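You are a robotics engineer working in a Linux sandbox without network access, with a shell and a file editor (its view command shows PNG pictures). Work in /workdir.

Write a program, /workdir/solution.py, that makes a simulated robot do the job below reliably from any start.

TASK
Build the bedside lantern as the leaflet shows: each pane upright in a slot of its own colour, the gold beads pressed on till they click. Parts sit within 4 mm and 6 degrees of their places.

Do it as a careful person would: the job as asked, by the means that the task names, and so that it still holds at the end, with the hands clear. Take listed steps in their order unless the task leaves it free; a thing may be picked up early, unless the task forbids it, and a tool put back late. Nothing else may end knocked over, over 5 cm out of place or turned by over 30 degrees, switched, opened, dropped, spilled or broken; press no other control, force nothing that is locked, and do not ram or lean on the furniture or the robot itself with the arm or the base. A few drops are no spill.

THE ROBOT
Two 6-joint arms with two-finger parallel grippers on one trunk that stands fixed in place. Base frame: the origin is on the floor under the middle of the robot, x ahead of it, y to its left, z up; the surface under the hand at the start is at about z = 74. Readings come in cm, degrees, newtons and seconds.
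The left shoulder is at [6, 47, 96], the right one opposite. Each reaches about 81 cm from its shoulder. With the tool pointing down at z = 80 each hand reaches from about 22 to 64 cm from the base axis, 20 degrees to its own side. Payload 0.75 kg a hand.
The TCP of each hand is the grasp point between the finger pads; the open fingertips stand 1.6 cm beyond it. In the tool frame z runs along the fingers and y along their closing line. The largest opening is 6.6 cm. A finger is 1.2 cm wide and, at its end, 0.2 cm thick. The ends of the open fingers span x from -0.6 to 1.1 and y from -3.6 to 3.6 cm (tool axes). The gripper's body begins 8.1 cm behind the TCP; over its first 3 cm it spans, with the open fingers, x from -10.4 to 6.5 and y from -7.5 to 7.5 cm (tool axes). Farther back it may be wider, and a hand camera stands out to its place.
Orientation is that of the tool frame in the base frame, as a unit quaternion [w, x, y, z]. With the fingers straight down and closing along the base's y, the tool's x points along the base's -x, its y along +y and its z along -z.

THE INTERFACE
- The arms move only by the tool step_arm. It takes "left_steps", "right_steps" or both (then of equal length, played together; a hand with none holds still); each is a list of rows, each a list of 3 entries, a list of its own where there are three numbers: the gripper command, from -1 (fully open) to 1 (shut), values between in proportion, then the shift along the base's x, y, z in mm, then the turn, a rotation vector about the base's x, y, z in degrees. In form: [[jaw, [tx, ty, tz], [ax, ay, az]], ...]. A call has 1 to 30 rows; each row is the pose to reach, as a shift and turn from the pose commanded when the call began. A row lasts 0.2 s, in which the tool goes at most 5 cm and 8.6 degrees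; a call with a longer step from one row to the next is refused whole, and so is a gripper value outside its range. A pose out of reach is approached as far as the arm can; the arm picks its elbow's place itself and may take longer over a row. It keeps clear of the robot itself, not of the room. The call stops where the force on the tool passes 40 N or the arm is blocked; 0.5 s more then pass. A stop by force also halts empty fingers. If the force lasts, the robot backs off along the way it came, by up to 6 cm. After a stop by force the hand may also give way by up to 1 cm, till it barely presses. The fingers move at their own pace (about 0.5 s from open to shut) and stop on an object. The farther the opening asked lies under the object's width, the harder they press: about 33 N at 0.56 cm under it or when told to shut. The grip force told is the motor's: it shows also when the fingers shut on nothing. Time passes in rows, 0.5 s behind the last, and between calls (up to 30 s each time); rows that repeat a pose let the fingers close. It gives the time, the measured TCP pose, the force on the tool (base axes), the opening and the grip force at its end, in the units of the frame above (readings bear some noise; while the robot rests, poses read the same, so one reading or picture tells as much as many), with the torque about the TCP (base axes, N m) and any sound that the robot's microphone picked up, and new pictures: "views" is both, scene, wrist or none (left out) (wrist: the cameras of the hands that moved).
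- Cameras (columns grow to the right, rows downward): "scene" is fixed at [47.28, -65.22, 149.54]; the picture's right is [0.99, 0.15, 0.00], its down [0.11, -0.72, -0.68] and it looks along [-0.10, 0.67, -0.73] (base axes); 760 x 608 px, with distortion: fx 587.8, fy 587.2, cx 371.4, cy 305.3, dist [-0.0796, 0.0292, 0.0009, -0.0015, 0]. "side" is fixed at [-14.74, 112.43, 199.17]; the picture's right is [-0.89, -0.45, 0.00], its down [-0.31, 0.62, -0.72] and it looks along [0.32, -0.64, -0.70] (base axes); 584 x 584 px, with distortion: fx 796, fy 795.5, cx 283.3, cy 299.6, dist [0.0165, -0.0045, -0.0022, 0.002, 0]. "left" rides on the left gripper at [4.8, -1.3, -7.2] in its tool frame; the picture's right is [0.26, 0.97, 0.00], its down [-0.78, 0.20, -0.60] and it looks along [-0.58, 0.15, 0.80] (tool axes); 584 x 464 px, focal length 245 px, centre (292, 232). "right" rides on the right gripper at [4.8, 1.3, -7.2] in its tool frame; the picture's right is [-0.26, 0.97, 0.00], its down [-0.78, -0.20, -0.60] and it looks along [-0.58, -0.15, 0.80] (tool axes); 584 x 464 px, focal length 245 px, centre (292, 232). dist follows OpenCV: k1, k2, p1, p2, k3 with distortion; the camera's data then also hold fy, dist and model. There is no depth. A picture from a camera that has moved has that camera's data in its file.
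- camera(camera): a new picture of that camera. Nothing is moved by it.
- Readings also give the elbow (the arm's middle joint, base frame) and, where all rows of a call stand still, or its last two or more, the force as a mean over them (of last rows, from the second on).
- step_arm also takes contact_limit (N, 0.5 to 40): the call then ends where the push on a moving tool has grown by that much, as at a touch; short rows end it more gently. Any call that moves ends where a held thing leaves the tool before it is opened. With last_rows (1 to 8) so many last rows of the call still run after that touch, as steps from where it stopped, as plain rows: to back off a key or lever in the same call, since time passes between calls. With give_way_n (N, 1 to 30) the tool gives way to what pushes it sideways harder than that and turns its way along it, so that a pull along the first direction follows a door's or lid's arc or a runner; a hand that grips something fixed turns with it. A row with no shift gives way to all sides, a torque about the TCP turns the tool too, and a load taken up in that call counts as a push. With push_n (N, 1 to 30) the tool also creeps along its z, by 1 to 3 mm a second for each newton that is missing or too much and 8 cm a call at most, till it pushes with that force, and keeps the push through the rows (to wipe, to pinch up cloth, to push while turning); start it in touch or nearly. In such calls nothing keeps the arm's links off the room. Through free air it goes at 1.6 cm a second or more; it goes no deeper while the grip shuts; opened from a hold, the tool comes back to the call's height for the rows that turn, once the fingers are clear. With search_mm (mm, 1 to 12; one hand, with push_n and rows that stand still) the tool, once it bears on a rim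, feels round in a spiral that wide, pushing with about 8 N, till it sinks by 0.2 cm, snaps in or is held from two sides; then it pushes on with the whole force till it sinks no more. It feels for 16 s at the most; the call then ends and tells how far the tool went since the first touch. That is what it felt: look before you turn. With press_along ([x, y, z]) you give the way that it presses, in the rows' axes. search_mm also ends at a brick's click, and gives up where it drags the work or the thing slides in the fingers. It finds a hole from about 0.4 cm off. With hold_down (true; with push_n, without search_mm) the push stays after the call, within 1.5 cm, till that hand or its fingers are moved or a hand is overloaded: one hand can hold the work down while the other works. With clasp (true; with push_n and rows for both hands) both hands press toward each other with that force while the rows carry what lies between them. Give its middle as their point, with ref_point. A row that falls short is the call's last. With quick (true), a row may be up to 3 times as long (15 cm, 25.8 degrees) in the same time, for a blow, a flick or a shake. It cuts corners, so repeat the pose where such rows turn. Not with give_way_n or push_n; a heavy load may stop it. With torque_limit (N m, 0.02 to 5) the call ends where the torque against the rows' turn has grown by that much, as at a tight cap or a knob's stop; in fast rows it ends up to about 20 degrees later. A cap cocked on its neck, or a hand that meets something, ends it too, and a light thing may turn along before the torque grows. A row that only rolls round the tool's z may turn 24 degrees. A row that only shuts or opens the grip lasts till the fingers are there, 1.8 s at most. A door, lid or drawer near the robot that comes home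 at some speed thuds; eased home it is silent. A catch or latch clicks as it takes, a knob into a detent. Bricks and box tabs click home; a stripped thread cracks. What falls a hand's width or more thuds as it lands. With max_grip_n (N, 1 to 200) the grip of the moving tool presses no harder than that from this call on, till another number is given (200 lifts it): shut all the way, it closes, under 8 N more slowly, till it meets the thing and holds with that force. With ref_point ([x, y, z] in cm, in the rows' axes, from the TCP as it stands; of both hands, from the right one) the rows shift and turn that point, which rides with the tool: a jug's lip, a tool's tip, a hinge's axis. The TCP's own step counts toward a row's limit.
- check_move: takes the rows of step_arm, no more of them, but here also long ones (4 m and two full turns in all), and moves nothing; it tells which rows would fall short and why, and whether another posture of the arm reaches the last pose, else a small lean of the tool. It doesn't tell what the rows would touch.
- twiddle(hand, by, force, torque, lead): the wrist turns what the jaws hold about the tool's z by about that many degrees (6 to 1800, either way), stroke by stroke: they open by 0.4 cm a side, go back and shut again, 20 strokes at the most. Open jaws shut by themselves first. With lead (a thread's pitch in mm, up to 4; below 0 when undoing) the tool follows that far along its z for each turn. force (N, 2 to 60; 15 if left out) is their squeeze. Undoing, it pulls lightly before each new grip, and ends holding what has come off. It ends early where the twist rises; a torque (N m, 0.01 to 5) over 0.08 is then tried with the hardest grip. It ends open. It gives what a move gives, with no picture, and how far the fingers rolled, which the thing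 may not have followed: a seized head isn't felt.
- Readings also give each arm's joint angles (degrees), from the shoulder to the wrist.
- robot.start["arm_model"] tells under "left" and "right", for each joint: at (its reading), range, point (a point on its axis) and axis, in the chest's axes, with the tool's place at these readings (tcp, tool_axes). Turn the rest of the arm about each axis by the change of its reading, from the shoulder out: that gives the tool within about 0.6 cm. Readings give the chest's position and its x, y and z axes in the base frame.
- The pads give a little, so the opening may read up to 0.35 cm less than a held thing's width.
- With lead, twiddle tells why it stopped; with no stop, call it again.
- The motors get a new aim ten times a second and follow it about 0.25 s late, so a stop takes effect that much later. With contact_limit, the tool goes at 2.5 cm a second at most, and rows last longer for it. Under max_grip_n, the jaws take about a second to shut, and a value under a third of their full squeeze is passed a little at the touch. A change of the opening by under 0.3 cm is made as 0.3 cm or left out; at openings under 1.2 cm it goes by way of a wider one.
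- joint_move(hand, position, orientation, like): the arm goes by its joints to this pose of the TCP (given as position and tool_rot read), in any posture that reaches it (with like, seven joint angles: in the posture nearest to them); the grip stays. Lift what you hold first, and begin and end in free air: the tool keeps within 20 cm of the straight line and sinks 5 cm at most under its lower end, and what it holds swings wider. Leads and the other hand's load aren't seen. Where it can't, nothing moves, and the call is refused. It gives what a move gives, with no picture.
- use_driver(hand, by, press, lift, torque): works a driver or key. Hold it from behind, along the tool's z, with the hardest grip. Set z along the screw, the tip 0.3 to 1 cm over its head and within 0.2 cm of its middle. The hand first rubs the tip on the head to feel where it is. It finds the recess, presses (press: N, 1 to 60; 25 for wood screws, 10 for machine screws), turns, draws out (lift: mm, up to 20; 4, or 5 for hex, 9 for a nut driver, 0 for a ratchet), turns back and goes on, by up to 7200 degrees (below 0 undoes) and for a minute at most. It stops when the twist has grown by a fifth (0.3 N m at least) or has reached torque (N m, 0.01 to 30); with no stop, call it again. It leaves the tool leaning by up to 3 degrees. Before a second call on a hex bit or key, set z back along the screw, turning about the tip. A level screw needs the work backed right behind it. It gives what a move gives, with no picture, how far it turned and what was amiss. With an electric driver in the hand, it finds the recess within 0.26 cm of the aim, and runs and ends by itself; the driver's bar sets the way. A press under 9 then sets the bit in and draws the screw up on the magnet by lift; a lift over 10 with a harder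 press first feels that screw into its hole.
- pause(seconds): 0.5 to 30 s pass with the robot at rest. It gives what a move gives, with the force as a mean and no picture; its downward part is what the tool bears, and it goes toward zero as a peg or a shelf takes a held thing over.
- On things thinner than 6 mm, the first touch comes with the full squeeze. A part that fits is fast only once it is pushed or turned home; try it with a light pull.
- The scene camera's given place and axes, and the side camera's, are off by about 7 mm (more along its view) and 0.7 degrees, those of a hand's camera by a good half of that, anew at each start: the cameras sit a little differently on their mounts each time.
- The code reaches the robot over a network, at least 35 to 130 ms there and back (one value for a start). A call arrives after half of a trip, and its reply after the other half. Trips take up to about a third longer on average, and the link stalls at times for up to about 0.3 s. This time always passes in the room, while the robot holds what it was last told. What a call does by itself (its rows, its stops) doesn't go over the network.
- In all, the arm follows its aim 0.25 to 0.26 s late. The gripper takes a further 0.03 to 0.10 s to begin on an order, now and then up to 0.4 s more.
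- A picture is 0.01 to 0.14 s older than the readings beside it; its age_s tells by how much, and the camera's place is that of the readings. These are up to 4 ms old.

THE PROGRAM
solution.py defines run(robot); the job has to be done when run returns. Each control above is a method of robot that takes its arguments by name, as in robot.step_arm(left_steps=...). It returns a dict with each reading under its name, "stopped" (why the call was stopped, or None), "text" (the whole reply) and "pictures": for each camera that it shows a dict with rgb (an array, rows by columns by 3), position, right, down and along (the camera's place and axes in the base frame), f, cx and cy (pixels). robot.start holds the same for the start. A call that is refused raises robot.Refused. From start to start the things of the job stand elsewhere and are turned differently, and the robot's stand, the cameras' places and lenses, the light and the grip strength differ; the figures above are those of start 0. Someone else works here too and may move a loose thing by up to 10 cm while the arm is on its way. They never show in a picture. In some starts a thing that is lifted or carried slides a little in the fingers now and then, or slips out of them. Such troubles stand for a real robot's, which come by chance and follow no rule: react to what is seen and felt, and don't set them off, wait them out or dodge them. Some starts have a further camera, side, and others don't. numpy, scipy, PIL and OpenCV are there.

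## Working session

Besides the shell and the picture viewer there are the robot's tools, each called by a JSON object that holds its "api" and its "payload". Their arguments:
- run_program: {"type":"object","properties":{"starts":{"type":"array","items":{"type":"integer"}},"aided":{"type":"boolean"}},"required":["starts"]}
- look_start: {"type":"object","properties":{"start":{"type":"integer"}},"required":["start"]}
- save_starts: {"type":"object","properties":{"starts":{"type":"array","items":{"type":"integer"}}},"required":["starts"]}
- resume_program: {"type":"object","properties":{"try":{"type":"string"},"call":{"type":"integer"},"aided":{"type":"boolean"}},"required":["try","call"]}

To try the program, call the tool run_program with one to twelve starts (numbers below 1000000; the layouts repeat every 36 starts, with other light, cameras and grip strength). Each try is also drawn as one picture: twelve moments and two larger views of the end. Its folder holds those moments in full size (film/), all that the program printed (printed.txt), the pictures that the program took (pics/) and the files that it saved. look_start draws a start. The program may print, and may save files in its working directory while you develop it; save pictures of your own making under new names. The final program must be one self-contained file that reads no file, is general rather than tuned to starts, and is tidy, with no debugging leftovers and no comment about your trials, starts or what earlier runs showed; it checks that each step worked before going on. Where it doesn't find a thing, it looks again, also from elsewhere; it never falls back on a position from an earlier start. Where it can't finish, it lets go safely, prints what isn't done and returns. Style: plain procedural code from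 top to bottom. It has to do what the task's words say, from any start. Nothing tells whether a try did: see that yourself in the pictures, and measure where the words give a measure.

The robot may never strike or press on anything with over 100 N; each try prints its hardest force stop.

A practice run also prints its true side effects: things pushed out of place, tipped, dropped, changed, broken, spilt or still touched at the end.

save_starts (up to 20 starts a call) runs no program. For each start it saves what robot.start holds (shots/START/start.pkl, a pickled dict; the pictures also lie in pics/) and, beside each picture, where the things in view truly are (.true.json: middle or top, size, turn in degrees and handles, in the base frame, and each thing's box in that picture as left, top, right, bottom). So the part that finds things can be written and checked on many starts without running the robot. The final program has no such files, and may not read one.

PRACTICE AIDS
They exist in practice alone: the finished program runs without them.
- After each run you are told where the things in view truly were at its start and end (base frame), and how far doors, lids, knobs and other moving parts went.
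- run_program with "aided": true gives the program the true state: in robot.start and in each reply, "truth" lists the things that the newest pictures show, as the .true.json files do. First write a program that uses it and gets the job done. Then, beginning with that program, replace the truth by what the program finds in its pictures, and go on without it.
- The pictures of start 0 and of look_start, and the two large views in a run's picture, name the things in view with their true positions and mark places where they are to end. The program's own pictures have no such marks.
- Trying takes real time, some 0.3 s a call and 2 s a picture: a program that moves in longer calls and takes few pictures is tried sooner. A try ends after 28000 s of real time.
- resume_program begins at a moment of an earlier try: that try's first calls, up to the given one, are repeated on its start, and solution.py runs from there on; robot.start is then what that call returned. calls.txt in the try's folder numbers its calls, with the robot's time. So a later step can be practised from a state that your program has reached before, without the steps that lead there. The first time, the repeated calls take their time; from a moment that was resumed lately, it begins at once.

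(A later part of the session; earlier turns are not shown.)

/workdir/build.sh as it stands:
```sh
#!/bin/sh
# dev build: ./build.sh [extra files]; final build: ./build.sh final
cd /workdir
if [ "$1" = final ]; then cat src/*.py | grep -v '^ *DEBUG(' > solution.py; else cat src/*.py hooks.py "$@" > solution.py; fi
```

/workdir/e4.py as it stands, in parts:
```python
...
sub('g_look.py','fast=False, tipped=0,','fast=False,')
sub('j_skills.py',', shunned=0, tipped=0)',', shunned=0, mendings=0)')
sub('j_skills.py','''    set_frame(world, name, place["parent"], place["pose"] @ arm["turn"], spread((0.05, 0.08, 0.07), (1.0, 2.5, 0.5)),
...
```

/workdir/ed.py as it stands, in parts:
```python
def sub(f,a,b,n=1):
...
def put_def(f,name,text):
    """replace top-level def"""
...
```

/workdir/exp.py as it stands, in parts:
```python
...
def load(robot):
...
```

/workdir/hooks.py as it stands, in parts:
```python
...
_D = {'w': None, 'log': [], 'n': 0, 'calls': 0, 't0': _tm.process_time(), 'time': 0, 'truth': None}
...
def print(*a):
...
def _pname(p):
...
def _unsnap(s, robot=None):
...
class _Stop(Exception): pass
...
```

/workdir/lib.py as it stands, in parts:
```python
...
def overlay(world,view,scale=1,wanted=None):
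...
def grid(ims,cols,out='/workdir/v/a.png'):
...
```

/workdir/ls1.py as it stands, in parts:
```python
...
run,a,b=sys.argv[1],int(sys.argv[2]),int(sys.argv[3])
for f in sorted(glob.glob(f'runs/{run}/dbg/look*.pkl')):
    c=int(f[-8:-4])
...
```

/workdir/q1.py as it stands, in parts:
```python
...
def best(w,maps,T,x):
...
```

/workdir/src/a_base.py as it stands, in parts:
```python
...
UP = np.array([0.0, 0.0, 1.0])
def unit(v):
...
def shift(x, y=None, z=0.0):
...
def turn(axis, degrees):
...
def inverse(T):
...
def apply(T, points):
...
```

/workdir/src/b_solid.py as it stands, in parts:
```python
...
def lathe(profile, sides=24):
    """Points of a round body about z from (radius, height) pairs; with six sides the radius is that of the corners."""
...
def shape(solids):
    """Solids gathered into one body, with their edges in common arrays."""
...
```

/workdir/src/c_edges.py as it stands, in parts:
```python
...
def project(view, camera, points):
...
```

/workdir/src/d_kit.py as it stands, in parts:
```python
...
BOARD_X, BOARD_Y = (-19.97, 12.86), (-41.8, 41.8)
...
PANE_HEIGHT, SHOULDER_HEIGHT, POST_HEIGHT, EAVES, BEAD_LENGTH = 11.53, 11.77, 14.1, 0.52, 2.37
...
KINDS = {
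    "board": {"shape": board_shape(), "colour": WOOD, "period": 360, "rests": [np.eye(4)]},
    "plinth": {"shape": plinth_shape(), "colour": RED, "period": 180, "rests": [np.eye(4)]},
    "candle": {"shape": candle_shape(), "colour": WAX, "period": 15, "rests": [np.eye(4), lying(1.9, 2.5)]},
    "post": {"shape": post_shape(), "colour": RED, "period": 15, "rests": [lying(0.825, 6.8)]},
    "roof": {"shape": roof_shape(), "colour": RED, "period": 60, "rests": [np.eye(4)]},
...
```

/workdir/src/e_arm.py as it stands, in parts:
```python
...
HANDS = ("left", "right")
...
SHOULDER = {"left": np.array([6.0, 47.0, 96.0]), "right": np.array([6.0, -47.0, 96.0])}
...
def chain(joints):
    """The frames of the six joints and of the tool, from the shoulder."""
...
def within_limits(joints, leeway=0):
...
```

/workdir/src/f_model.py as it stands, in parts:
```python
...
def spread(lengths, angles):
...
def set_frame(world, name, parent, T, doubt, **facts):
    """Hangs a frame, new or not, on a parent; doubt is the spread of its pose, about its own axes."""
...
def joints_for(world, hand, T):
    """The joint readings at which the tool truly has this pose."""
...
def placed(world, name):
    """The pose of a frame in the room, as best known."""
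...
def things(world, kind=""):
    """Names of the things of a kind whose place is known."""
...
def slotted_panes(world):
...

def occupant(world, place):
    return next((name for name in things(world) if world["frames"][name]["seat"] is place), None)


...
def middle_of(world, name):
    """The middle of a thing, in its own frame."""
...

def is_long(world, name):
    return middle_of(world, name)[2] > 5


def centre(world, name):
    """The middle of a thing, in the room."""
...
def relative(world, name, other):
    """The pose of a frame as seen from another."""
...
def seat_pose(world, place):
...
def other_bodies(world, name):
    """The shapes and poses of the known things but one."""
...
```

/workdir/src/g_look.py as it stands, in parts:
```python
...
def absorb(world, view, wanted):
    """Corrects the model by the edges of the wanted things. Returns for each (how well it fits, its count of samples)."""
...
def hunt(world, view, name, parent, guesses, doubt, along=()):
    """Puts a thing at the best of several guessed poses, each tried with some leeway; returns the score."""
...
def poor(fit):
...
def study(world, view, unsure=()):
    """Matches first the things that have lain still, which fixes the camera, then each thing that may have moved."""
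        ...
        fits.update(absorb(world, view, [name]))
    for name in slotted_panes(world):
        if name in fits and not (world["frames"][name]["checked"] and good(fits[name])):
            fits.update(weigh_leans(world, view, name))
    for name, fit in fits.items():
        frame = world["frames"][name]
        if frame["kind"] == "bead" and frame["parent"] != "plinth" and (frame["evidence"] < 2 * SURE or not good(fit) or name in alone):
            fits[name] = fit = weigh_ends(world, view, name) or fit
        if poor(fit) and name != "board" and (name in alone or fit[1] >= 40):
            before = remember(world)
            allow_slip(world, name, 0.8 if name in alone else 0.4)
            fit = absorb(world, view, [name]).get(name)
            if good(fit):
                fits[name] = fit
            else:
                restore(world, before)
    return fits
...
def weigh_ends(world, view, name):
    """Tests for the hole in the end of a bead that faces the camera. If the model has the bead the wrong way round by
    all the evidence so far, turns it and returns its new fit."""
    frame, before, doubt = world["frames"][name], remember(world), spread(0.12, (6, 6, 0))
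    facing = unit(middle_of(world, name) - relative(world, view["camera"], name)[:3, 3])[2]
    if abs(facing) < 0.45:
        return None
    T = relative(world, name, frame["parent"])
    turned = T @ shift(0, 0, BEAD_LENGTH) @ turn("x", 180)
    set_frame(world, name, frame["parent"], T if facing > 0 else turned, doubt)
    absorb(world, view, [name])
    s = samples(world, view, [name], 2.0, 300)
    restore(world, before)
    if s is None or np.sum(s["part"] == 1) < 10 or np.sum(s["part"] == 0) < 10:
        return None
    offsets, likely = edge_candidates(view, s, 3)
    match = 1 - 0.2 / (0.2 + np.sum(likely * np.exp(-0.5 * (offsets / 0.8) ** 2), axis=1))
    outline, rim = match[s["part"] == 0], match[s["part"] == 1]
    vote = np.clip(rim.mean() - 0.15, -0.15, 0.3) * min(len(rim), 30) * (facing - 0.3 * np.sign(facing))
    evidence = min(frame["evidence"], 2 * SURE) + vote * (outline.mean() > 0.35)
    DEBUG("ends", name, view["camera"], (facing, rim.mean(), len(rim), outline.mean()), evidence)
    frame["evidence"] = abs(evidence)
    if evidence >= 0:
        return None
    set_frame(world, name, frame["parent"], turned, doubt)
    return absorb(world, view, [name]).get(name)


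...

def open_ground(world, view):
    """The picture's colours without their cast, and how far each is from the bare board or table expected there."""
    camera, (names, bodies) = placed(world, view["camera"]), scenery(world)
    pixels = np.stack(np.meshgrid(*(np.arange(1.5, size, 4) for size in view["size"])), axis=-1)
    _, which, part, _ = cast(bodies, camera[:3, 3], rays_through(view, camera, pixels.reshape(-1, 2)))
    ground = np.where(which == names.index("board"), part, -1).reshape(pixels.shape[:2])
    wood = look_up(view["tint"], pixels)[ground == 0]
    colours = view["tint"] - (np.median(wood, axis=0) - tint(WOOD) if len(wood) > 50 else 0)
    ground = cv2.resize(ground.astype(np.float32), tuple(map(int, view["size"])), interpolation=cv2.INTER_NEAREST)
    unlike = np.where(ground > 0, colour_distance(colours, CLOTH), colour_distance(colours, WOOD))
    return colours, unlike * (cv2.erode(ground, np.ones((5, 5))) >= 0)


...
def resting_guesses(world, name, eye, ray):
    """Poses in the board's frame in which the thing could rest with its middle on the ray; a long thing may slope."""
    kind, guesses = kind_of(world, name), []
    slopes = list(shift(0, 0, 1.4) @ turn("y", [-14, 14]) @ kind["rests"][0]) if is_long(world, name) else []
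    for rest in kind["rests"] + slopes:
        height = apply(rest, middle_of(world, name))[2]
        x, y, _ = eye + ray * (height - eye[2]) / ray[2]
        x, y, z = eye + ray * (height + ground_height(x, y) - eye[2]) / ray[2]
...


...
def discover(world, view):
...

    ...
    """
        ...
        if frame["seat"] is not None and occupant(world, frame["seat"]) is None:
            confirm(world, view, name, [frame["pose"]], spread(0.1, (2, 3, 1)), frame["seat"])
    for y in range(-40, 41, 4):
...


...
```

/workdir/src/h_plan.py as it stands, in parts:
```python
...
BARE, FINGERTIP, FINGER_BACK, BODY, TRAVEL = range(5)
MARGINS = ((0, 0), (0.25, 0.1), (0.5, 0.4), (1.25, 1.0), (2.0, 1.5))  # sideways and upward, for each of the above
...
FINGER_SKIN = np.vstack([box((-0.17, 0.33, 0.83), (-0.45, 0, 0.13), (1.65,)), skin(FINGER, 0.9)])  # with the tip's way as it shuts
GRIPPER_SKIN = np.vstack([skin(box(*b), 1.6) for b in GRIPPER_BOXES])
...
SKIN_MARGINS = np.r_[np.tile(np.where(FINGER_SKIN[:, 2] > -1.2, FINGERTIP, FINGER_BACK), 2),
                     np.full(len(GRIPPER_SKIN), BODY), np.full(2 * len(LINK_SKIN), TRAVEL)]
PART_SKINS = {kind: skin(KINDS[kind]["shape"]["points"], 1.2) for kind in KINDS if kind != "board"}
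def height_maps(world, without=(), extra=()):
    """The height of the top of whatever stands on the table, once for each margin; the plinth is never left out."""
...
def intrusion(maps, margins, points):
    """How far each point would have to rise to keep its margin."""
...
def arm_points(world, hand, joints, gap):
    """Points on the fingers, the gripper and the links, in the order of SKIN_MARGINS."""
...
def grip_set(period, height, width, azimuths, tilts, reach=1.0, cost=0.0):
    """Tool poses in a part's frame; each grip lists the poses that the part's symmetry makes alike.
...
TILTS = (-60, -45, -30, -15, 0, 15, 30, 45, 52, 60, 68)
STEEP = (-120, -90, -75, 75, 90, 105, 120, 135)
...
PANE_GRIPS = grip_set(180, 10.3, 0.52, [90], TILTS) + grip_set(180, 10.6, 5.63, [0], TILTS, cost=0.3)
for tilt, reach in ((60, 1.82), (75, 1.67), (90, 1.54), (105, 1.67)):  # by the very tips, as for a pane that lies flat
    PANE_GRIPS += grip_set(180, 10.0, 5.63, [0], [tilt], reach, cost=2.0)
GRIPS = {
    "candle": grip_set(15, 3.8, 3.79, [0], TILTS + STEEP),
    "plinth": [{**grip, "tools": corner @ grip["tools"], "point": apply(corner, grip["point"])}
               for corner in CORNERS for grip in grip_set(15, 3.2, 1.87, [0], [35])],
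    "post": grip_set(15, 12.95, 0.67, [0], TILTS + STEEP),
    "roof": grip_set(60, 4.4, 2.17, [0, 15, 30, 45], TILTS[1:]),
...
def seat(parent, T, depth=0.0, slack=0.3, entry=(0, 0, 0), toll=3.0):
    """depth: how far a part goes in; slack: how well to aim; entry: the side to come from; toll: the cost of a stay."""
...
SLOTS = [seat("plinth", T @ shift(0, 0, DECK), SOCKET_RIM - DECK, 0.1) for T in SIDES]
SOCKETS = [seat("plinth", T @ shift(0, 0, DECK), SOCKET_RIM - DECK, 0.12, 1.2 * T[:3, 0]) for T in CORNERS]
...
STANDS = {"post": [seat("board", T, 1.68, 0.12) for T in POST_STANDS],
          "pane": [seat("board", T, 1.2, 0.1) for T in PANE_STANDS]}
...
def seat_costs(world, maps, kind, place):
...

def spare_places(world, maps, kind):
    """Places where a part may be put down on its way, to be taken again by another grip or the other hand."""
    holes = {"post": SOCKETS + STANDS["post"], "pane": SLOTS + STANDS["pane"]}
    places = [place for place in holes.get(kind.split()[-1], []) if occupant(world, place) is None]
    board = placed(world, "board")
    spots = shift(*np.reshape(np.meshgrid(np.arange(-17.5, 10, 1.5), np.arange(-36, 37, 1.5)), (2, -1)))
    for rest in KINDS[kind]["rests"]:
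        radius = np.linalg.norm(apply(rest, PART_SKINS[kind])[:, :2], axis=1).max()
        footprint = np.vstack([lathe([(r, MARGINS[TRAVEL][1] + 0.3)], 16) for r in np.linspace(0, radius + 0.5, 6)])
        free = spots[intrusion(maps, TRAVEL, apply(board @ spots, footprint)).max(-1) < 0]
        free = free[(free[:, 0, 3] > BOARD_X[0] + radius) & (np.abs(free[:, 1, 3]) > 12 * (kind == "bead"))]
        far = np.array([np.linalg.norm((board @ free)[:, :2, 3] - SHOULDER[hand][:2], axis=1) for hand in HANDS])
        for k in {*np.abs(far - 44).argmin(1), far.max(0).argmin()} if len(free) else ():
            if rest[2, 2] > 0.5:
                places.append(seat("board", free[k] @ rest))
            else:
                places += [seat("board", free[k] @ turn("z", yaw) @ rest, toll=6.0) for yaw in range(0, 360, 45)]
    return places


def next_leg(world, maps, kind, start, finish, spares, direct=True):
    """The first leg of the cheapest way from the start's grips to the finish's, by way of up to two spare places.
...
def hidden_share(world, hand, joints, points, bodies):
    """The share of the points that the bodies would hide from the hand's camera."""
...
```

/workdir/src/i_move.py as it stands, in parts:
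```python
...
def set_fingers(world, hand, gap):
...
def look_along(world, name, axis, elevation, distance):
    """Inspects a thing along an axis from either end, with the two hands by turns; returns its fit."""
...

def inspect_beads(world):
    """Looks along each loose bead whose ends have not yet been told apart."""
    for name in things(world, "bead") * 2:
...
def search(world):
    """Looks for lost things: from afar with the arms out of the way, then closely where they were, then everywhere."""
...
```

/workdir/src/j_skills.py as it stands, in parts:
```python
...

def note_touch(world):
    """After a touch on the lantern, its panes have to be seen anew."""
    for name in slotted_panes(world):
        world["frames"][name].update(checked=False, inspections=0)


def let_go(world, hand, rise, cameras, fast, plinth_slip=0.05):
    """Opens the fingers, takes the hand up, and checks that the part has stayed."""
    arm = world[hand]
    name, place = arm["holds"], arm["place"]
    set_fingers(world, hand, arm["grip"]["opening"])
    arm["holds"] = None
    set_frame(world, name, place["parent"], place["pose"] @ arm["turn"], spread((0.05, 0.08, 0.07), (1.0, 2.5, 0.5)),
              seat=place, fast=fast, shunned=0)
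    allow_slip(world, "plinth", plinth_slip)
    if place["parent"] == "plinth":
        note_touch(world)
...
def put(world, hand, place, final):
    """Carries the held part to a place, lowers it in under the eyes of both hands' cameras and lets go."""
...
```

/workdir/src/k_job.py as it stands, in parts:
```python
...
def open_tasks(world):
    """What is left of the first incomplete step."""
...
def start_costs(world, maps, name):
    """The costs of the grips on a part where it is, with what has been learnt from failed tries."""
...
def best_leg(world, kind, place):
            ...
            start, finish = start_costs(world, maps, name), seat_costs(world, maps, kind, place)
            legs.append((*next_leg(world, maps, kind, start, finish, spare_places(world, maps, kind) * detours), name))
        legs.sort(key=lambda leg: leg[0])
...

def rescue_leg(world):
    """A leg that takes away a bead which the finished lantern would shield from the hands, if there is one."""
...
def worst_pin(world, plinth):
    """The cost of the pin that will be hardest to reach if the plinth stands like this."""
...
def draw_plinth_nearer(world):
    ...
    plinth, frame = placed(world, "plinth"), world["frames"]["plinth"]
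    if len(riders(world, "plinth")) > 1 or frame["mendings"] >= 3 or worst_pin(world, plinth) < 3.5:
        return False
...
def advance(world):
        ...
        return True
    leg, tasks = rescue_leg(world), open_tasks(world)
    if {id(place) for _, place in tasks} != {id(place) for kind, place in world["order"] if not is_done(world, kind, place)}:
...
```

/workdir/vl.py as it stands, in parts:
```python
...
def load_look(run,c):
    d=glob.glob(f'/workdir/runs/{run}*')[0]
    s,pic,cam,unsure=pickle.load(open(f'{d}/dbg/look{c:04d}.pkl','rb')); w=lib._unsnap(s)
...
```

```bash
cd /workdir
for s in 0 1 9 14 17 18; do echo "== $s"; f=runs/052_start$s/dbg/log.txt; grep -n "DROPPED" $f | while IFS=: read n rest; do echo "$rest"; nm=$(echo $rest | awk '{print $2" "$3}'); tail -n +$n $f | grep "plan $nm\|Trouble\|found? $nm\|not where" | awk '/found/{c++; if(c>5 && $5<0.45)next} {print}' | head -9 | cut -c1-110; done; done
```

```text
== 0
 DROPPED pane 4 [ 57.57  25.25 100.22]
Trouble: the green pane is not in the fingers.
    found? pane 4 left  0.22 0.18/160 [63.92 31.87 75.36]
    found? pane 4 left  0.22 0.21/156 [60.04 30.71 75.9 ]
    found? pane 4 left  0.33 0.27/100 [62.92 29.37 76.36]
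    found? pane 4 right 0.25 0.18/133 [56.99 36.72 75.74]
    found? pane 4 right 0.26 0.24/94 [56.98 36.57 76.34]
    found? pane 4 left  0.49 0.49/76 [59.22 36.07 74.91]
    found? pane 4 left  0.52 0.54/106 [58.86 36.17 75.36]
    found? pane 4 left  0.64 0.35/28 [59.69 36.67 75.08]
== 1
 DROPPED pane 5 [57.74 40.16 97.23]
Trouble: the orange pane is not in the fingers.
    found? pane 5 scene 0.48 0.00/0 [63.23 45.85 74.29]
    found? pane 5 scene 0.47 0.74/10 [63.69 46.8  74.46]
    found? pane 5 side  0.72 0.58/119 [61.36 49.89 74.63]
    found? pane 5 right 0.63 0.63/24 [61.67 51.32 74.33]
    found? pane 5 left  0.80 0.74/81 [61.66 49.81 74.43]
 plan pane 5 cost 9.98 left width 5.63 tilt 75 -> stand3
 plan pane 5 cost 0.13 left width 0.52 tilt 30 -> slot1
Trouble: the post is not in the fingers.
 DROPPED post 1 [ 37.32 -14.54 101.43]
Trouble: the post is not in the fingers.
    found? post 1 scene 0.82 0.77/54 [ 47.45 -20.12  75.76]
== 9
 DROPPED pane 4 [43.5  -4.52 96.67]
Trouble: the green pane is not in the fingers.
    found? pane 4 scene 0.77 0.78/33 [52.16  6.15 74.41]
    found? pane 4 left  0.89 0.64/50 [54.41  8.62 76.28]
    found? pane 4 right 0.72 0.00/0 [58.25  7.09 75.2 ]
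    found? pane 4 right 0.68 0.00/0 [55.75  4.81 76.61]
    found? pane 4 right 0.69 0.00/0 [56.57  4.8  76.35]
    found? pane 4 right 0.51 0.73/140 [53.06  6.11 77.3 ]
    found? pane 4 left  0.64 0.66/209 [52.77  6.18 78.15]
Trouble: the orange pane does not go in.
== 14
 DROPPED pane 5 [52.91 23.12 96.15]
Trouble: the orange pane is not in the fingers.
    found? pane 5 side  0.66 0.55/122 [56.27 16.83 76.46]
== 17
 DROPPED pane 5 [52.77 42.49 94.95]
Trouble: the orange pane is not in the fingers.
    found? pane 5 right 0.51 0.23/32 [37.87 28.84 76.21]
    found? pane 5 right 0.33 0.36/50 [55.3  34.05 76.8 ]
    found? pane 5 right 0.22 0.19/59 [51.14 20.54 75.75]
    found? pane 5 left  0.47 0.54/56 [55.09 42.85 76.51]
    found? pane 5 left  0.52 0.52/33 [55.78 43.33 75.62]
    found? pane 5 right 0.56 0.26/25 [38.33 29.26 75.2 ]
    found? pane 5 left  0.51 0.56/37 [55.52 42.84 75.56]
    found? pane 5 left  0.51 0.45/105 [56.66 43.51 76.74]
== 18
 DROPPED pane 0 [36.15 12.79 98.15]
Trouble: the orange pane is not in the fingers.
    found? pane 0 scene 0.30 0.28/92 [36.39  2.76 76.62]
    found? pane 0 scene 0.33 0.30/33 [36.65  0.94 75.55]
    found? pane 0 side  0.66 0.43/59 [36.37  1.62 75.  ]
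    found? pane 0 left  0.56 0.44/16 [40.07 -1.05 75.05]
    found? pane 0 left  0.60 0.50/16 [40.07 -1.07 75.23]
    found? pane 0 left  0.45 0.31/43 [38.13  6.46 76.24]
    found? pane 0 right 0.47 0.32/29 [36.23  3.18 74.61]
    found? pane 0 right 0.45 0.36/86 [36.3   2.27 75.29]
```

```bash
cd /workdir && export OMP_NUM_THREADS=1 OPENBLAS_NUM_THREADS=1 && cat > dv.py <<'E'
# dv.py RUN:x,y,z:name ... : last hand-camera looks that show this point near the centre, with the model overlaid
from vl import *
ims=[]
for arg in sys.argv[1:]:
    run,p,name=arg.split(':'); p=np.array(eval(p)); best=[]
    L=sorted(glob.glob(f'runs/{run}/dbg/look*.pkl'))[-45:]
    for f in L:
        s,pic,cam,u=pickle.load(open(f,'rb')); w=lib._unsnap(s)
        if cam[0]=='s': continue
        q=apply(inverse(placed(w,cam)),p)
        if q[2]>0 and abs(q[0]/q[2])<.7 and -.8<q[1]/q[2]<.1 and hidden_share(w,cam.split()[0],w[cam.split()[0]]['joints'],p[None]+[0,0,1],other_bodies(w,name))==0: best.append((np.linalg.norm(q),int(f[-8:-4])))
    c=min(best)[1]; w,v,u=load_look(run,c); f=study(w,v,u); k=2
    print(run,c,name,w['frames'][name]['known'],f.get(name),centre(w,name),placed(w,name)[:3,2],start_costs(w,height_maps(w,[name]),name).min())
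    im=overlay(w,v,k,[name] if w['frames'][name]['known'] else ['board']); q=project(v,placed(w,v['camera']),p)[0]*k; q=np.array(im.shape[1::-1])-q
    R=220; im=np.pad(im,((R,R),(R,R),(0,0))); x,y=(q+R).astype(int); im=im[y-R:y+R,x-R:x+R].copy(); cv2.putText(im,run[4:]+' %d'%c,(4,16),0,.6,(255,255,255),2); ims.append(im)
grid(ims,3)
E
python3 dv.py "052_start0:58.4,36.4,76.1:pane 4" "052_start1:47.2,-20.4,75.4:post 1" "052_start9:54,8.8,76.5:pane 4" "052_start14:57.2,16.7,75.4:pane 5" "052_start17:51.5,42.9,80.4:pane 5" "052_start18:36.1,1.6,76.7:pane 0"
```

```text
052_start0 508 pane 4 True (np.float64(0.501654700009521), np.int64(193)) [58.12 36.21 76.06] [-0.09 -1.    0.04] infTraceback (most recent call last):
  File "/workdir/dv.py", line 12, in <module>
    c=min(best)[1]; w,v,u=load_look(run,c); f=study(w,v,u); k=2
                          ~~~~~~~~~^^^^^^^
  File "/workdir/vl.py", line 7, in load_look
    s,pic,cam,unsure=pickle.load(open(f'{d}/dbg/look{c:04d}.pkl','rb')); w=lib._unsnap(s)
                                 ~~~~^^^^^^^^^^^^^^^^^^^^^^^^^^^^^^^^^
FileNotFoundError: [Errno 2] No such file or directory: '/workdir/runs/052_start18/dbg/look0721.pkl'
```

```bash
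cd /workdir && export OMP_NUM_THREADS=1 OPENBLAS_NUM_THREADS=1 && sed -i "s|d=glob.glob(f'/workdir/runs/{run}\*')\[0\]|d=sorted(glob.glob(f'/workdir/runs/{run}*'))[0]|" vl.py && python3 dv.py "052_start0:58.4,36.4,76.1:pane 4" "052_start1:47.2,-20.4,75.4:post 1" "052_start9:54,8.8,76.5:pane 4" "052_start14:57.2,16.7,75.4:pane 5" "052_start17:51.5,42.9,80.4:pane 5" "052_start18:36.1,1.6,76.7:pane 0"
```

```text
052_start0 508 pane 4 True (np.float64(0.501654700009521), np.int64(193)) [58.12 36.21 76.06] [-0.09 -1.    0.04] inf
052_start1 721 post 1 True (np.float64(0.7806557582232333), np.int64(79)) [ 47.31 -20.46  75.48] [-0.06 -1.    0.  ] inf
052_start9 716 pane 4 True (np.float64(0.6658984779120758), np.int64(240)) [54.29  8.69 76.55] [ 0.67  0.69 -0.28] inf
052_start14 393 pane 5 True (np.float64(0.4415802754704896), np.int64(31)) [56.89 17.15 75.44] [ 0.65 -0.75 -0.14] inf
052_start17 681 pane 5 False None [55.68 43.27 75.84] [ 0.91  0.1  -0.4 ] inf
052_start18 465 pane 0 True (np.float64(0.5652000329358675), np.int64(61)) [38.7   6.79 74.75] [-0.91 -0.42 -0.04] inf
```

View /workdir/v/a.png

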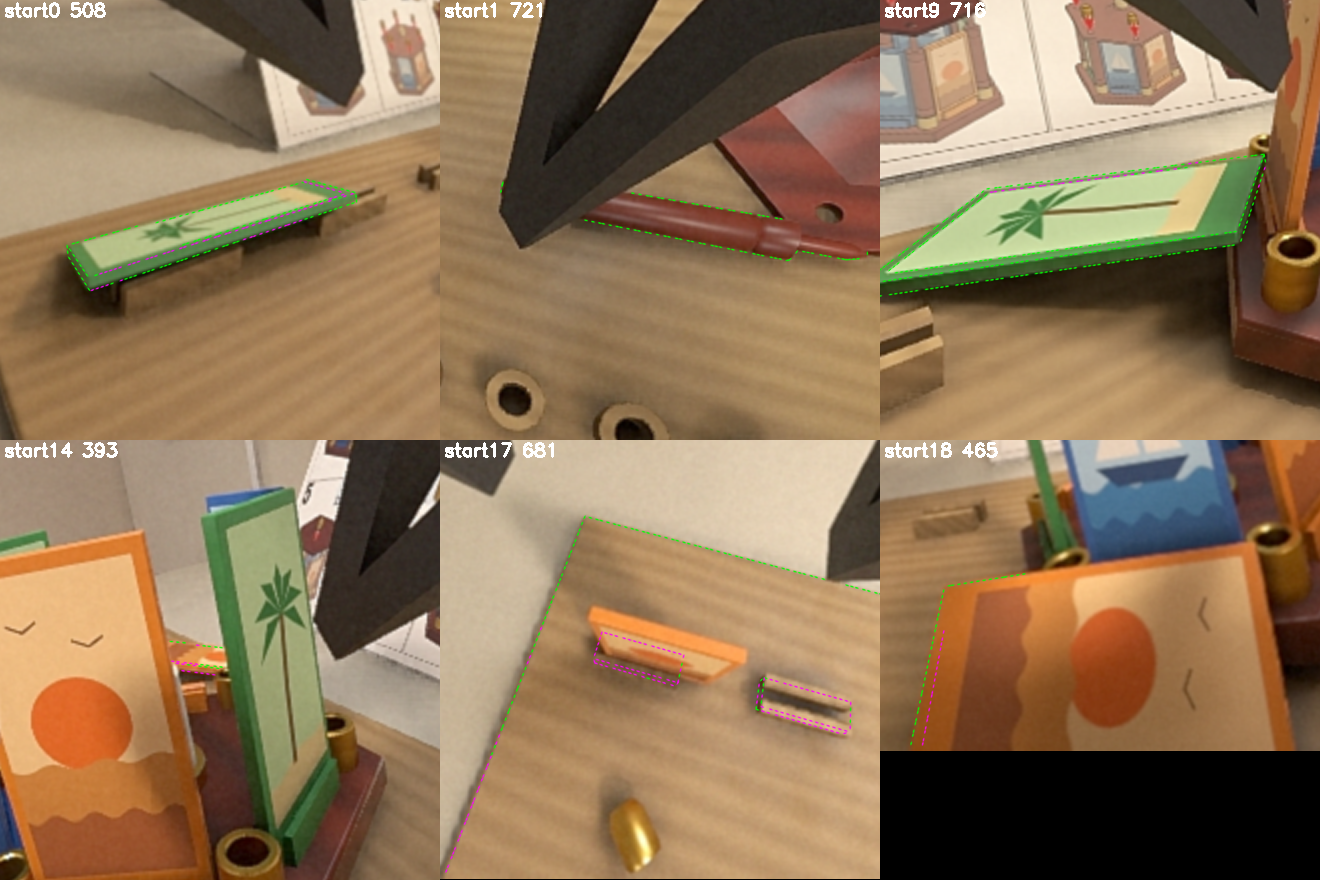

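```bash
cd /workdir && grep -c "not in the fingers" runs/0{20,21,42,51}_*/dbg/log.txt | grep -v ":0"; f=runs/052_start1/dbg/log.txt; n=$(grep -n "post is not in the fingers" $f | head -1 | cut -d: -f1); sed -n "$((n-12)),$((n+8))p" $f | cut -c1-150; echo; for f in runs/0{42,51}_*/dbg/log.txt; do grep "look.* d\[" $f | python3 -c "
import sys,re
o=[]
for l in sys.stdin:
    m=re.search(r'#(\d+) .*mean \S+ (\w+).* d\[([^\]]*)\]',l); d=[float(x) for x in m.group(3).split()]
    if sum(x*x for x in d)**.5>.6: o.append('%s%s:%.1f'%(m.group(2),m.group(1),sum(x*x for x in d)**.5))
print('$f'.split('/')[1],*o[:8],end=' | ')"; done
```

```text
 plan post 1 cost 0.23 left width 0.67 tilt 45 -> socket1
  #479 look left  n7 mean 0.65
    settle [0.03 0.09 0.17]
  #481 look left  n7 mean 0.66
    settle [ 0.09  0.06 -0.01]
  #483 look left  n7 mean 0.69
    settle [-0.04 -0.14 -0.  ]
    settle [-0.12 -0.14  0.23]
    settle [ 0.06  0.06 -0.04]
  #490 look left  n7 mean 0.67 post 1 0.62/167 d[ 0.14 -0.16  0.07] sd 0.21
   #492 step_arm: heard: thud
 DROPPED post 1 [ 37.32 -14.54 101.43]
Trouble: the post is not in the fingers.
#496 t=824 cpu=39 STEP post socket0
   leans t= 824  -0.1/0  0.1/0  0.2/0  0.3/0 -0.1/0 -0.2/0
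    found? post 1 scene 0.82 0.77/54 [ 47.45 -20.12  75.76]
  #497 look scene n19 mean 0.62
 plan post 2 cost 0.99 left width 0.67 tilt 52 -> socket1
  #503 look left  n7 mean 0.69
    settle [ 0.01 -0.04  0.05]
  #505 look left  n7 mean 0.69

042_start50 pane227:0.6 post512:1.5 | 042_start53 | 042_start54 | 042_start55 bead756:2.3 bead757:2.4 | 042_start56 post517:1.3 post518:1.2 | 042_start57 bead1022:0.7 | 042_start58 | 042_start59 | 042_start60 | 042_start61 | 042_start63 post529:0.8 | 042_start78 | 051_start64 pane139:0.7 post424:0.9 post433:1.0 | 051_start65 | 051_start66 | 051_start67 | 051_start68 | 051_start69 | 051_start70 | 051_start72 | 051_start73 | 051_start74 | 051_start79 post448:1.2 post455:1.0 | 051_start98 | 
```

```bash
cd /workdir && grep -il "left the\|leaves\|slip\|not in the fingers\|no longer held" runs/*/dbg/log.txt runs/*/printed.txt 2>/dev/null | grep -v 052_ | head -20; grep -h "step_arm: " runs/0{1,2,3,4}*/dbg/log.txt runs/051*/dbg/log.txt | sed 's/#[0-9]* //; s/[0-9.]\+/N/g' | cut -c1-130 | sort | uniq -c | sort -rn | head -20; grep -h "Trouble" runs/042*/dbg/log.txt runs/051*/dbg/log.txt | sort | uniq -c | sort -rn | cut -c1-150; grep -c "has moved\|is not where it was" runs/042*/dbg/log.txt runs/051*/dbg/log.txt | sed 's/runs.//; s/.dbg.log.txt//' | tr '\n' ' '
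```

```text
runs/017_start1/dbg/log.txt
runs/017_start9/dbg/log.txt
runs/049_start57/dbg/log.txt
    202    step_arm: heard: snap
    177    step_arm: stops so far: N, the hardest at N N
     16    step_arm: stops so far: N
      7    step_arm: heard: thud
      5    step_arm: stops so far: N, the hardest at N N | stopped in row N (left hand): the force on the tool passed its limit at N N (th
      4    step_arm: heard: thud, thud
      3    step_arm: heard: snap | stops so far: N, the hardest at N N
      1    step_arm: stopped in row N (right hand): the held thing left the tool; the commanded pose is now the measured one
      1    step_arm: heard: pop
     26 Trouble: the bead is not where it was.
      2 Trouble: the part or its place has shifted.
      1 Trouble: the post is not where it was.
      1 Trouble: the post did not stay in its place.
042_start50:0 042_start53:0 042_start54:1 042_start55:0 042_start56:0 042_start57:0 042_start58:1 042_start59:0 042_start60:0 042_start61:1 042_start63:0 042_start78:1 051_start64:21 051_start65:0 051_start66:0 051_start67:6 051_start68:0 051_start69:1 051_start70:0 051_start72:1 051_start73:0 051_start74:1 051_start79:0 051_start98:1 
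```

```bash
cd /workdir && for f in runs/017_start1 runs/017_start9 runs/049_start57; do echo == $f; grep -B9 -A3 -i "left the\|slip\|not in the fingers" $f/dbg/log.txt | grep -v settle | head -14 | cut -c1-170; done; grep -l "heard: thud" runs/0*/dbg/log.txt | tr '\n' ' '; for f in runs/042_start50 runs/042_start56 runs/051_start79; do grep -B1 -A1 "post [0-9] .* d\[.*[1-9]\.[0-9].*\] sd" $f/dbg/log.txt | cut -c1-120; done
```

```text
== runs/017_start1
  #578 look right n9 mean 0.54
   #579 step_arm: stops so far: 1
   #580 step_arm: stops so far: 1
   #581 step_arm: stops so far: 1
   #582 step_arm: stops so far: 1
Trouble: the bead is not in the fingers.
   #583 step_arm: stops so far: 1
#583 t=815 cpu=42 STEP bead pin5
   #584 step_arm: stops so far: 1
== runs/017_start9
  #498 look right n12 mean 0.62
   #499 step_arm: stops so far: 1
   #500 step_arm: stops so far: 1
   #501 step_arm: stops so far: 1
   #502 step_arm: stops so far: 1
Trouble: the bead is not in the fingers.
   #503 step_arm: stops so far: 1
#503 t=706 cpu=37 STEP bead pin5
   #504 step_arm: stops so far: 1
== runs/049_start57
  #996 look scene n19 mean 0.61 LOW post 1 0.35/13
 plan roof cost 0.30 right width 2.17 tilt 45 -> top
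  #1000 look right n11 mean 0.61
  #1002 look right n9 mean 0.55
  #1005 look right n8 mean 0.56
   #1007 step_arm: stopped in row 6 (right hand): the held thing left the tool; the commanded pose is now the measured one
Trouble: stopped in row 6 (right hand): the held thing left the tool; the commanded pose is now the measured one.
#1007 t=1712 cpu=25 STEP roof top
   leans t=1712  -0.3/?  0.4/?  0.3/?  0.4/? -0.2/?  0.1/?
  #1008 look scene n18 mean 0.62
runs/020_start40/dbg/log.txt runs/020_start46/dbg/log.txt runs/021_start39/dbg/log.txt runs/021_start52/dbg/log.txt runs/026_start41/dbg/log.txt runs/027_start41/dbg/log.txt runs/028_start41/dbg/log.txt runs/051_start67/dbg/log.txt runs/052_start0/dbg/log.txt runs/052_start1/dbg/log.txt runs/052_start18/dbg/log.txt   #508 look left  n3 mean 0.68 post 2 0.63/148 d[0.02 0.   0.  ] sd 0.26
  #512 look left  n15 mean 0.65 post 2 0.56/158 d[-0.73 -1.16 -0.54] sd 0.28
  #513 look right n13 mean 0.70 post 2 0.80/107 d[ 0.12  0.28 -0.  ] sd 0.04
  #511 look right n1 mean 0.53 post 5 0.53/37 d[ 0.    0.05 -0.08] sd 0.29
  #517 look right n7 mean 0.40 post 5 0.51/32 d[1.08 0.64 0.04] sd 0.33 LOW post 1 0.23/56 LOW pane 4 0.04/76 LOW pane 3
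  #518 look left  n15 mean 0.66 post 5 0.54/135 d[-1.01 -0.71  0.07] sd 0.19 LOW pane 3 0.19/13
    settle [ 0.04 -0.11  0.13]
    settle [-0.03  0.01 -0.11]
  #448 look right n14 mean 0.49 post 5 0.40/33 d[-0.57  1.02  0.09] sd 0.31 LOW roof 0.06/39
  #454 look right n2 mean 0.54 post 5 0.47/32 d[-0.08 -0.12  0.04] sd 0.37
```

```bash
cd /workdir && export OMP_NUM_THREADS=1 OPENBLAS_NUM_THREADS=1 && cat > tmp.py <<'E'
from ed import *
sub('h_plan','''for tilt, reach in ((60, 1.82), (75, 1.67), (90, 1.54), (105, 1.67)):  # by the very tips, as for a pane that lies flat
    PANE_GRIPS += grip_set(180, 10.0, 5.63, [0], [tilt], reach, cost=2.0)
''','''POST_GRIPS = grip_set(15, 12.95, 0.67, [0], TILTS + STEEP)
for height in (2.5, 6.5, 10.0):  # anywhere and by the very tips, for a part that has fallen
    for tilt, reach in ((45, 1.98), (60, 1.82), (75, 1.67), (90, 1.54), (120, 1.82)):
        PANE_GRIPS += grip_set(180, height, 5.63, [0], [tilt, -tilt], reach, cost=8.0)
        POST_GRIPS += grip_set(15, height, 1.65, [0], [tilt, -tilt], reach - 0.35, cost=8.0)
''')
sub('h_plan','''    "post": grip_set(15, 12.95, 0.67, [0], TILTS + STEEP),''','''    "post": POST_GRIPS,''')
sub('h_plan','''    for rest in KINDS[kind]["rests"]:
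        radius = np.linalg.norm(apply(rest, PART_SKINS[kind])[:, :2], axis=1).max()
        footprint = np.vstack([lathe([(r, MARGINS[TRAVEL][1] + 0.3)], 16) for r in np.linspace(0, radius + 0.5, 6)])
        free = spots[intrusion(maps, TRAVEL, apply(board @ spots, footprint)).max(-1) < 0]
        free = free[(free[:, 0, 3] > BOARD_X[0] + radius) & (np.abs(free[:, 1, 3]) > 12 * (kind == "bead"))]
        far = np.array([np.linalg.norm((board @ free)[:, :2, 3] - SHOULDER[hand][:2], axis=1) for hand in HANDS])
        for k in {*np.abs(far - 44).argmin(1), far.max(0).argmin()} if len(free) else ():
            if rest[2, 2] > 0.5:
                places.append(seat("board", free[k] @ rest))
            else:
                places += [seat("board", free[k] @ turn("z", yaw) @ rest, toll=6.0) for yaw in range(0, 360, 45)]
    return places
''','''    spots = spots[np.abs(spots[:, 1, 3]) > 12 * (kind == "bead")]
    for rest in KINDS[kind]["rests"]:
        for T, toll in [(rest, 3.0)] if rest[2, 2] > 0.5 else [(turn("z", yaw) @ rest, 6.0) for yaw in range(0, 360, 45)]:
            footprint = apply(T, PART_SKINS[kind]) * (1, 1, 0)
            footprint += 0.6 * unit(footprint) + (MARGINS[TRAVEL][1] + 0.3) * UP
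            free = spots[intrusion(maps, TRAVEL, apply(board @ spots, footprint)).max(-1) < 0]
            free = free[free[:, 0, 3] + footprint[:, 0].min() > BOARD_X[0]]
            far = np.array([np.linalg.norm((board @ free)[:, :2, 3] - SHOULDER[hand][:2], axis=1) for hand in HANDS])
            for k in {*np.abs(far - 44).argmin(1), far.max(0).argmin()} if len(free) else ():
                places.append(seat("board", free[k] @ T, toll=toll))
    return places
''')
sub('k_job','''            legs.append((*next_leg(world, maps, kind, start, finish, spare_places(world, maps, kind) * detours), name))''',
'''            spares = spare_places(world, maps, kind) if detours else []
            legs.append((*next_leg(world, maps, kind, start, finish, spares), name))''')
sub('k_job','''def rescue_leg(world):''','''def salvage_leg(world):
    """A leg that takes a fallen pane or post toward a stand, if there is one."""
    for name in fallen(world):
        kind, maps = world["frames"][name]["kind"], height_maps(world, [name])
        finish = np.min([seat_costs(world, maps, kind, stand) for stand in STANDS[kind.split()[-1]]], axis=0)
        leg = next_leg(world, maps, kind, start_costs(world, maps, name), finish, spare_places(world, maps, kind), direct=False)
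        if np.isfinite(leg[0]):
            return *leg, name
    return None


def rescue_leg(world):''')
sub('k_job','''    leg, tasks = rescue_leg(world), open_tasks(world)''','''    leg, tasks = salvage_leg(world) or rescue_leg(world), open_tasks(world)''')
sub('k_job','''    inspect_beads(world)
''','''    inspect_fallen(world)
    inspect_beads(world)
''')
sub('f_model','''def occupant(world, place):''','''def fallen(world):
    """The panes and posts that lie somewhere they were not put."""
    frames = {name: world["frames"][name] for name in things(world, "pane") + things(world, "post")}
    return [name for name, frame in frames.items() if frame["parent"] == "board" and frame["seat"] is None]


def occupant(world, place):''')
sub('i_move','''def inspect_beads(world):''','''def inspect_fallen(world):
    """Looks at each fallen part from two sides."""
    for axis in (2, 1):
        for name in fallen(world):
            if world["frames"][name]["inspections"] < 4:
                look_along(world, name, placed(world, name)[:3, axis], 60, 26)


def inspect_beads(world):''')
sub('g_look','''        if poor(fit) and name != "board" and (name in alone or fit[1] >= 40):''','''        if name in fallen(world) and name not in alone and fit[1] >= 100:
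            T = relative(world, name, "board")
            hunt(world, view, name, "board", [T, T @ end_for_end(world, name)], spread(0.2, 2))
            fits[name] = fit = absorb(world, view, [name]).get(name, fit)
        if poor(fit) and name != "board" and (name in alone or fit[1] >= 40):''')
sub('g_look','''    turned = T @ shift(0, 0, BEAD_LENGTH) @ turn("x", 180)''','''    turned = T @ end_for_end(world, name)''')
sub('f_model','''def is_long(world, name):''','''def end_for_end(world, name):
    return shift(2 * middle_of(world, name) * UP) @ turn("x", 180)


def is_long(world, name):''')
sub('g_look','''    slopes = list(shift(0, 0, 1.4) @ turn("y", [-14, 14]) @ kind["rests"][0]) if is_long(world, name) else []
    for rest in kind["rests"] + slopes:''','''    for rest in kind["rests"] + (list(PROPPED @ kind["rests"][0]) if is_long(world, name) else []):''')
sub('g_look','''def open_ground(world, view):''','''PROPPED = (shift(0, 0, np.array([1.2, 1.4, 1.4, 2.9, 2.9, 1.6, 1.6])) @ turn("y", [0, 14, -14, 30, -30, 0, 0])
           @ turn("x", [0, 0, 0, 0, 0, 30, -30]))


def open_ground(world, view):''')
sub('g_look','''[frame["pose"]], spread(0.1, (2, 3, 1)), frame["seat"])''','''[frame["seat"]["pose"]], spread(0.1, (2, 3, 1)), frame["seat"])''')
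put_def('j_skills','lose','''def note_touch(world):
    """After a touch on the lantern, its panes have to be seen anew."""
    for name in slotted_panes(world):
        world["frames"][name].update(checked=False, inspections=0)


def lose(world, name):
    """Notes that a thing is no longer in the hand, and the seat into which it may have dropped."""
    below = [place for place in holes(world, world["frames"][name]["kind"])
             if np.linalg.norm((seat_pose(world, place) - placed(world, name))[:2, 3]) < 2]
    set_frame(world, name, "board", relative(world, name, "board"), np.zeros(6), known=False, seat=(below + [None])[0])
    note_touch(world)
    for hand in HANDS:
        if world[hand]["holds"] == name:
            world[hand]["holds"] = None
''')
s=open('src/j_skills.py').read(); d='''def note_touch(world):
    """After a touch on the lantern, its panes have to be seen anew."""
    for name in slotted_panes(world):
        world["frames"][name].update(checked=False, inspections=0)


'''; i=s.rindex(d); open('src/j_skills.py','w').write(s[:i]+s[i+len(d):])
sub('h_plan','''def spare_places(world, maps, kind):''','''def holes(world, kind):
    """The free seats in which a post or a pane can stand."""
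    places = {"post": SOCKETS + STANDS["post"], "pane": SLOTS + STANDS["pane"]}.get(kind.split()[-1], [])
    return [place for place in places if occupant(world, place) is None]


def spare_places(world, maps, kind):''')
sub('h_plan','''    holes = {"post": SOCKETS + STANDS["post"], "pane": SLOTS + STANDS["pane"]}
    places = [place for place in holes.get(kind.split()[-1], []) if occupant(world, place) is None]
    board = placed(world, "board")
''','''    places, board = holes(world, kind), placed(world, "board")
''')
E
python3 tmp.py; cat > w52.py <<'E'
from vl import *
import time
lib.DEBUG=lambda *a:None
for run,c,name in (('052_start0',508,'pane 4'),('052_start1',721,'post 1'),('052_start9',716,'pane 4'),('052_start14',393,'pane 5')):
    w,v,u=load_look(run,c); f=study(w,v,u); t=time.time()
    for h in HANDS: w[h]['holds']=None
    leg=salvage_leg(w); sc=start_costs(w,height_maps(w,[name]),name)
    print(run,f.get(name),centre(w,name),placed(w,name)[:3,2],np.isfinite(sc).sum(),sc.min(),leg and (leg[0],leg[1],leg[2]['point'][2],leg[2]['tools'][0][:3,2],lib._pname(leg[3])),time.time()-t)
E
python3 w52.py
```

```text
052_start0 (np.float64(0.48235825975323543), np.int64(215)) [58.13 36.21 76.09] [ 0.09  1.   -0.03] 0 inf None 0.14864444732666016
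052_start1 (np.float64(0.7806557582232333), np.int64(79)) [ 47.31 -20.46  75.48] [-0.06 -1.    0.  ] 28 4.3346903506650545 (np.float64(11.941689620215337), 'right', np.float64(6.5), array([-0.87,  0.  , -0.5 ]), 'stand1') 1.121354341506958
052_start9 (np.float64(0.6764780575335548), np.int64(239)) [54.26  8.76 76.55] [ 0.67  0.68 -0.29] 0 inf None 0.16008663177490234
052_start14 (np.float64(0.4415802754704896), np.int64(31)) [56.89 17.15 75.44] [ 0.65 -0.75 -0.14] 4 5.218032883597334 (np.float64(29.227129503451494), 'left', np.float64(2.5), array([0.87, 0.  , 0.5 ]), 'spare[-2. 25.  0.]') 0.13312864303588867
```

```bash
cd /workdir && export OMP_NUM_THREADS=1 OPENBLAS_NUM_THREADS=1 && cat > w52.py <<'E'
from vl import *
lib.DEBUG=lambda *a:None
for run,c,name in (('052_start0',508,'pane 4'),('052_start9',716,'pane 4'),('052_start14',393,'pane 5')):
    w,v,u=load_look(run,c); f=study(w,v,u); maps=height_maps(w,[name]); T=placed(w,name); print(run,T[:3,0],[(n,centre(w,n).round(0)) for n in things(w) if np.linalg.norm(centre(w,n)-centre(w,name))<9 and n!=name])
    for g in GRIPS['blue pane'][22:]:
      for tool in g['tools']:
        if (T@tool)[2,2]>-.3: continue
        q=joints_for(w,'left',T@tool); P=arm_points(w,'left',q,6.6); d=intrusion(maps,np.maximum(SKIN_MARGINS-2,0),P); k=d.argmax()
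        if within_limits(q) and g['point'][2]>3: print(' ',g['point'][2],tool[:3,2],q.round(0),round(d.max(),2),k,P[k])
print(len(FINGER_SKIN),len(GRIPPER_SKIN))
E
python3 w52.py
```

```text
052_start0 [-0.35  0.   -0.94] []
052_start9 [-0.2  -0.21 -0.96] [('pane 5', array([50.,  4., 82.]))]
052_start14 [-0.18  0.02 -0.98] []
  6.5 [0.87 0.   0.5 ] [-26.  51.  68. -21.  44.  40.] -0.36 6 [59.1  18.9  74.95]
  6.5 [ 0.87 -0.    0.5 ] [ -26.   51.   70.  -21.   43. -139.] -0.91 149 [59.57 19.24 74.91]
  10.0 [0.87 0.   0.5 ] [-27.  59.  53. -18.  50.  35.] 7.52 60 [63.62 17.24 78.08]
  10.0 [ 0.87 -0.    0.5 ] [ -27.   58.   56.  -19.   49. -144.] 7.04 276 [63.35 17.56 78.56]
147 416
```

```bash
cd /workdir && export OMP_NUM_THREADS=1 OPENBLAS_NUM_THREADS=1 && cat > tmp.py <<'E'
from ed import *
sub('h_plan','''        POST_GRIPS += grip_set''','''        PANE_GRIPS += grip_set(180, height, 5.47, [-20, 20], [tilt, -tilt], reach - 1.1, cost=12.0)
        POST_GRIPS += grip_set''')
E
python3 tmp.py; cat > w52.py <<'E'
from vl import *
import time
lib.DEBUG=lambda *a:None
for run,c,name in (('052_start0',508,'pane 4'),('052_start9',716,'pane 4'),('052_start14',393,'pane 5')):
    w,v,u=load_look(run,c); f=study(w,v,u); t=time.time()
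    for h in HANDS: w[h]['holds']=None
    leg=salvage_leg(w); sc=start_costs(w,height_maps(w,[name]),name)
    print(run,f.get(name),centre(w,name),placed(w,name)[:3,2],np.isfinite(sc).sum(),sc.min(),leg and (leg[0],leg[1],leg[2]['point'][2],leg[2]['tools'][0][:3,2],lib._pname(leg[3])),time.time()-t)
E
python3 w52.py
cat > drop.py <<'E'

_follow=follow; _cnt={}; _D['limit']=1500; _armed=[None]
_take=take
def take(world,hand,name,grip):
    k=name.split()[0]; s=world['frames'][name]['seat']
    if s and s['depth']:
        _cnt[k]=_cnt.get(k,0)+1
        if (k,_cnt[k]) in DROPS: _armed[0]=np.random.default_rng(int(abs(world[hand]['joints'][0])*1000)).uniform(2,22)
    _take(world,hand,name,grip)
def follow(world,hand,steps):
    name=world[hand]['holds']
    if name and _armed[0]:
        d=np.cumsum(np.linalg.norm(np.diff(chain(np.vstack([world[hand]['joints'],steps]))[6][:,:3,3],axis=0),axis=1))
        if d[-1]>_armed[0]:
            n=int(np.argmax(d>_armed[0]))+1; _armed[0]=None
            _follow(world,hand,steps[:n]); set_fingers(world,hand,min(world[hand]['gap']+.7,6.6)); set_fingers(world,hand,0)
            print(' DROPPED',name,placed(world,hand)[:3,3]); raise RuntimeError('left the tool')
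        _armed[0]-=d[-1]
    _follow(world,hand,steps)
_adv=advance
def advance(world):
    if open_tasks(world)[0][0]=='roof': _pk.dump(_D['log'], open('dbg/moves.pkl', 'wb')); raise _Stop()
    return _adv(world)
DROPS={('pane',2),('post',2)}
E
./build.sh drop.py; sh dall.sh 3 26 2>&1 | tail; ./build.sh drop.py
```

```text
052_start0 (np.float64(0.48235825975323543), np.int64(215)) [58.13 36.21 76.09] [ 0.09  1.   -0.03] 30 6.209146227692905 (np.float64(15.784658000237926), 'left', np.float64(6.5), array([-0.66,  0.24, -0.71]), 'stand2') 0.17962050437927246
052_start9 (np.float64(0.6764780575335548), np.int64(239)) [54.26  8.76 76.55] [ 0.67  0.68 -0.29] 2 7.839604635473714 None 0.2060699462890625
052_start14 (np.float64(0.4415802754704896), np.int64(31)) [56.89 17.15 75.44] [ 0.65 -0.75 -0.14] 4 5.218032883597334 (np.float64(29.227129503451494), 'left', np.float64(2.5), array([0.87, 0.  , 0.5 ]), 'spare[-2. 25.  0.]') 0.17170357704162598
3 22 trouble 0 [] ['END t=1896'] por15:3>stand0 bel-117e:7>spare[ []
26 25 trouble 0 [] ['END t=2127'] pal45:4>slot1 pal52:4>slot1 pal68:3>slot5 pal68:3>slot0 pal30:6>stand0 ber-75:4>pin3 bel68:5>pin2 bel-180e:7>spare[ ber-180e:8>spare[ ['inf [-3.06  2.57  0.  ] 3.350821015077476', '3.6678508960112763 [-2.   -3.46  0.  ] 2.8330755268862804']
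```

```bash
cd /workdir && python3 - <<'E'
from ed import *
sub('k_job','''or worst_pin(world, plinth) < 3.5:''','''or worst_pin(world, plinth) < 3.5 + frame["mendings"]:''')
E
./build.sh drop.py
```

```text
(no output)
```

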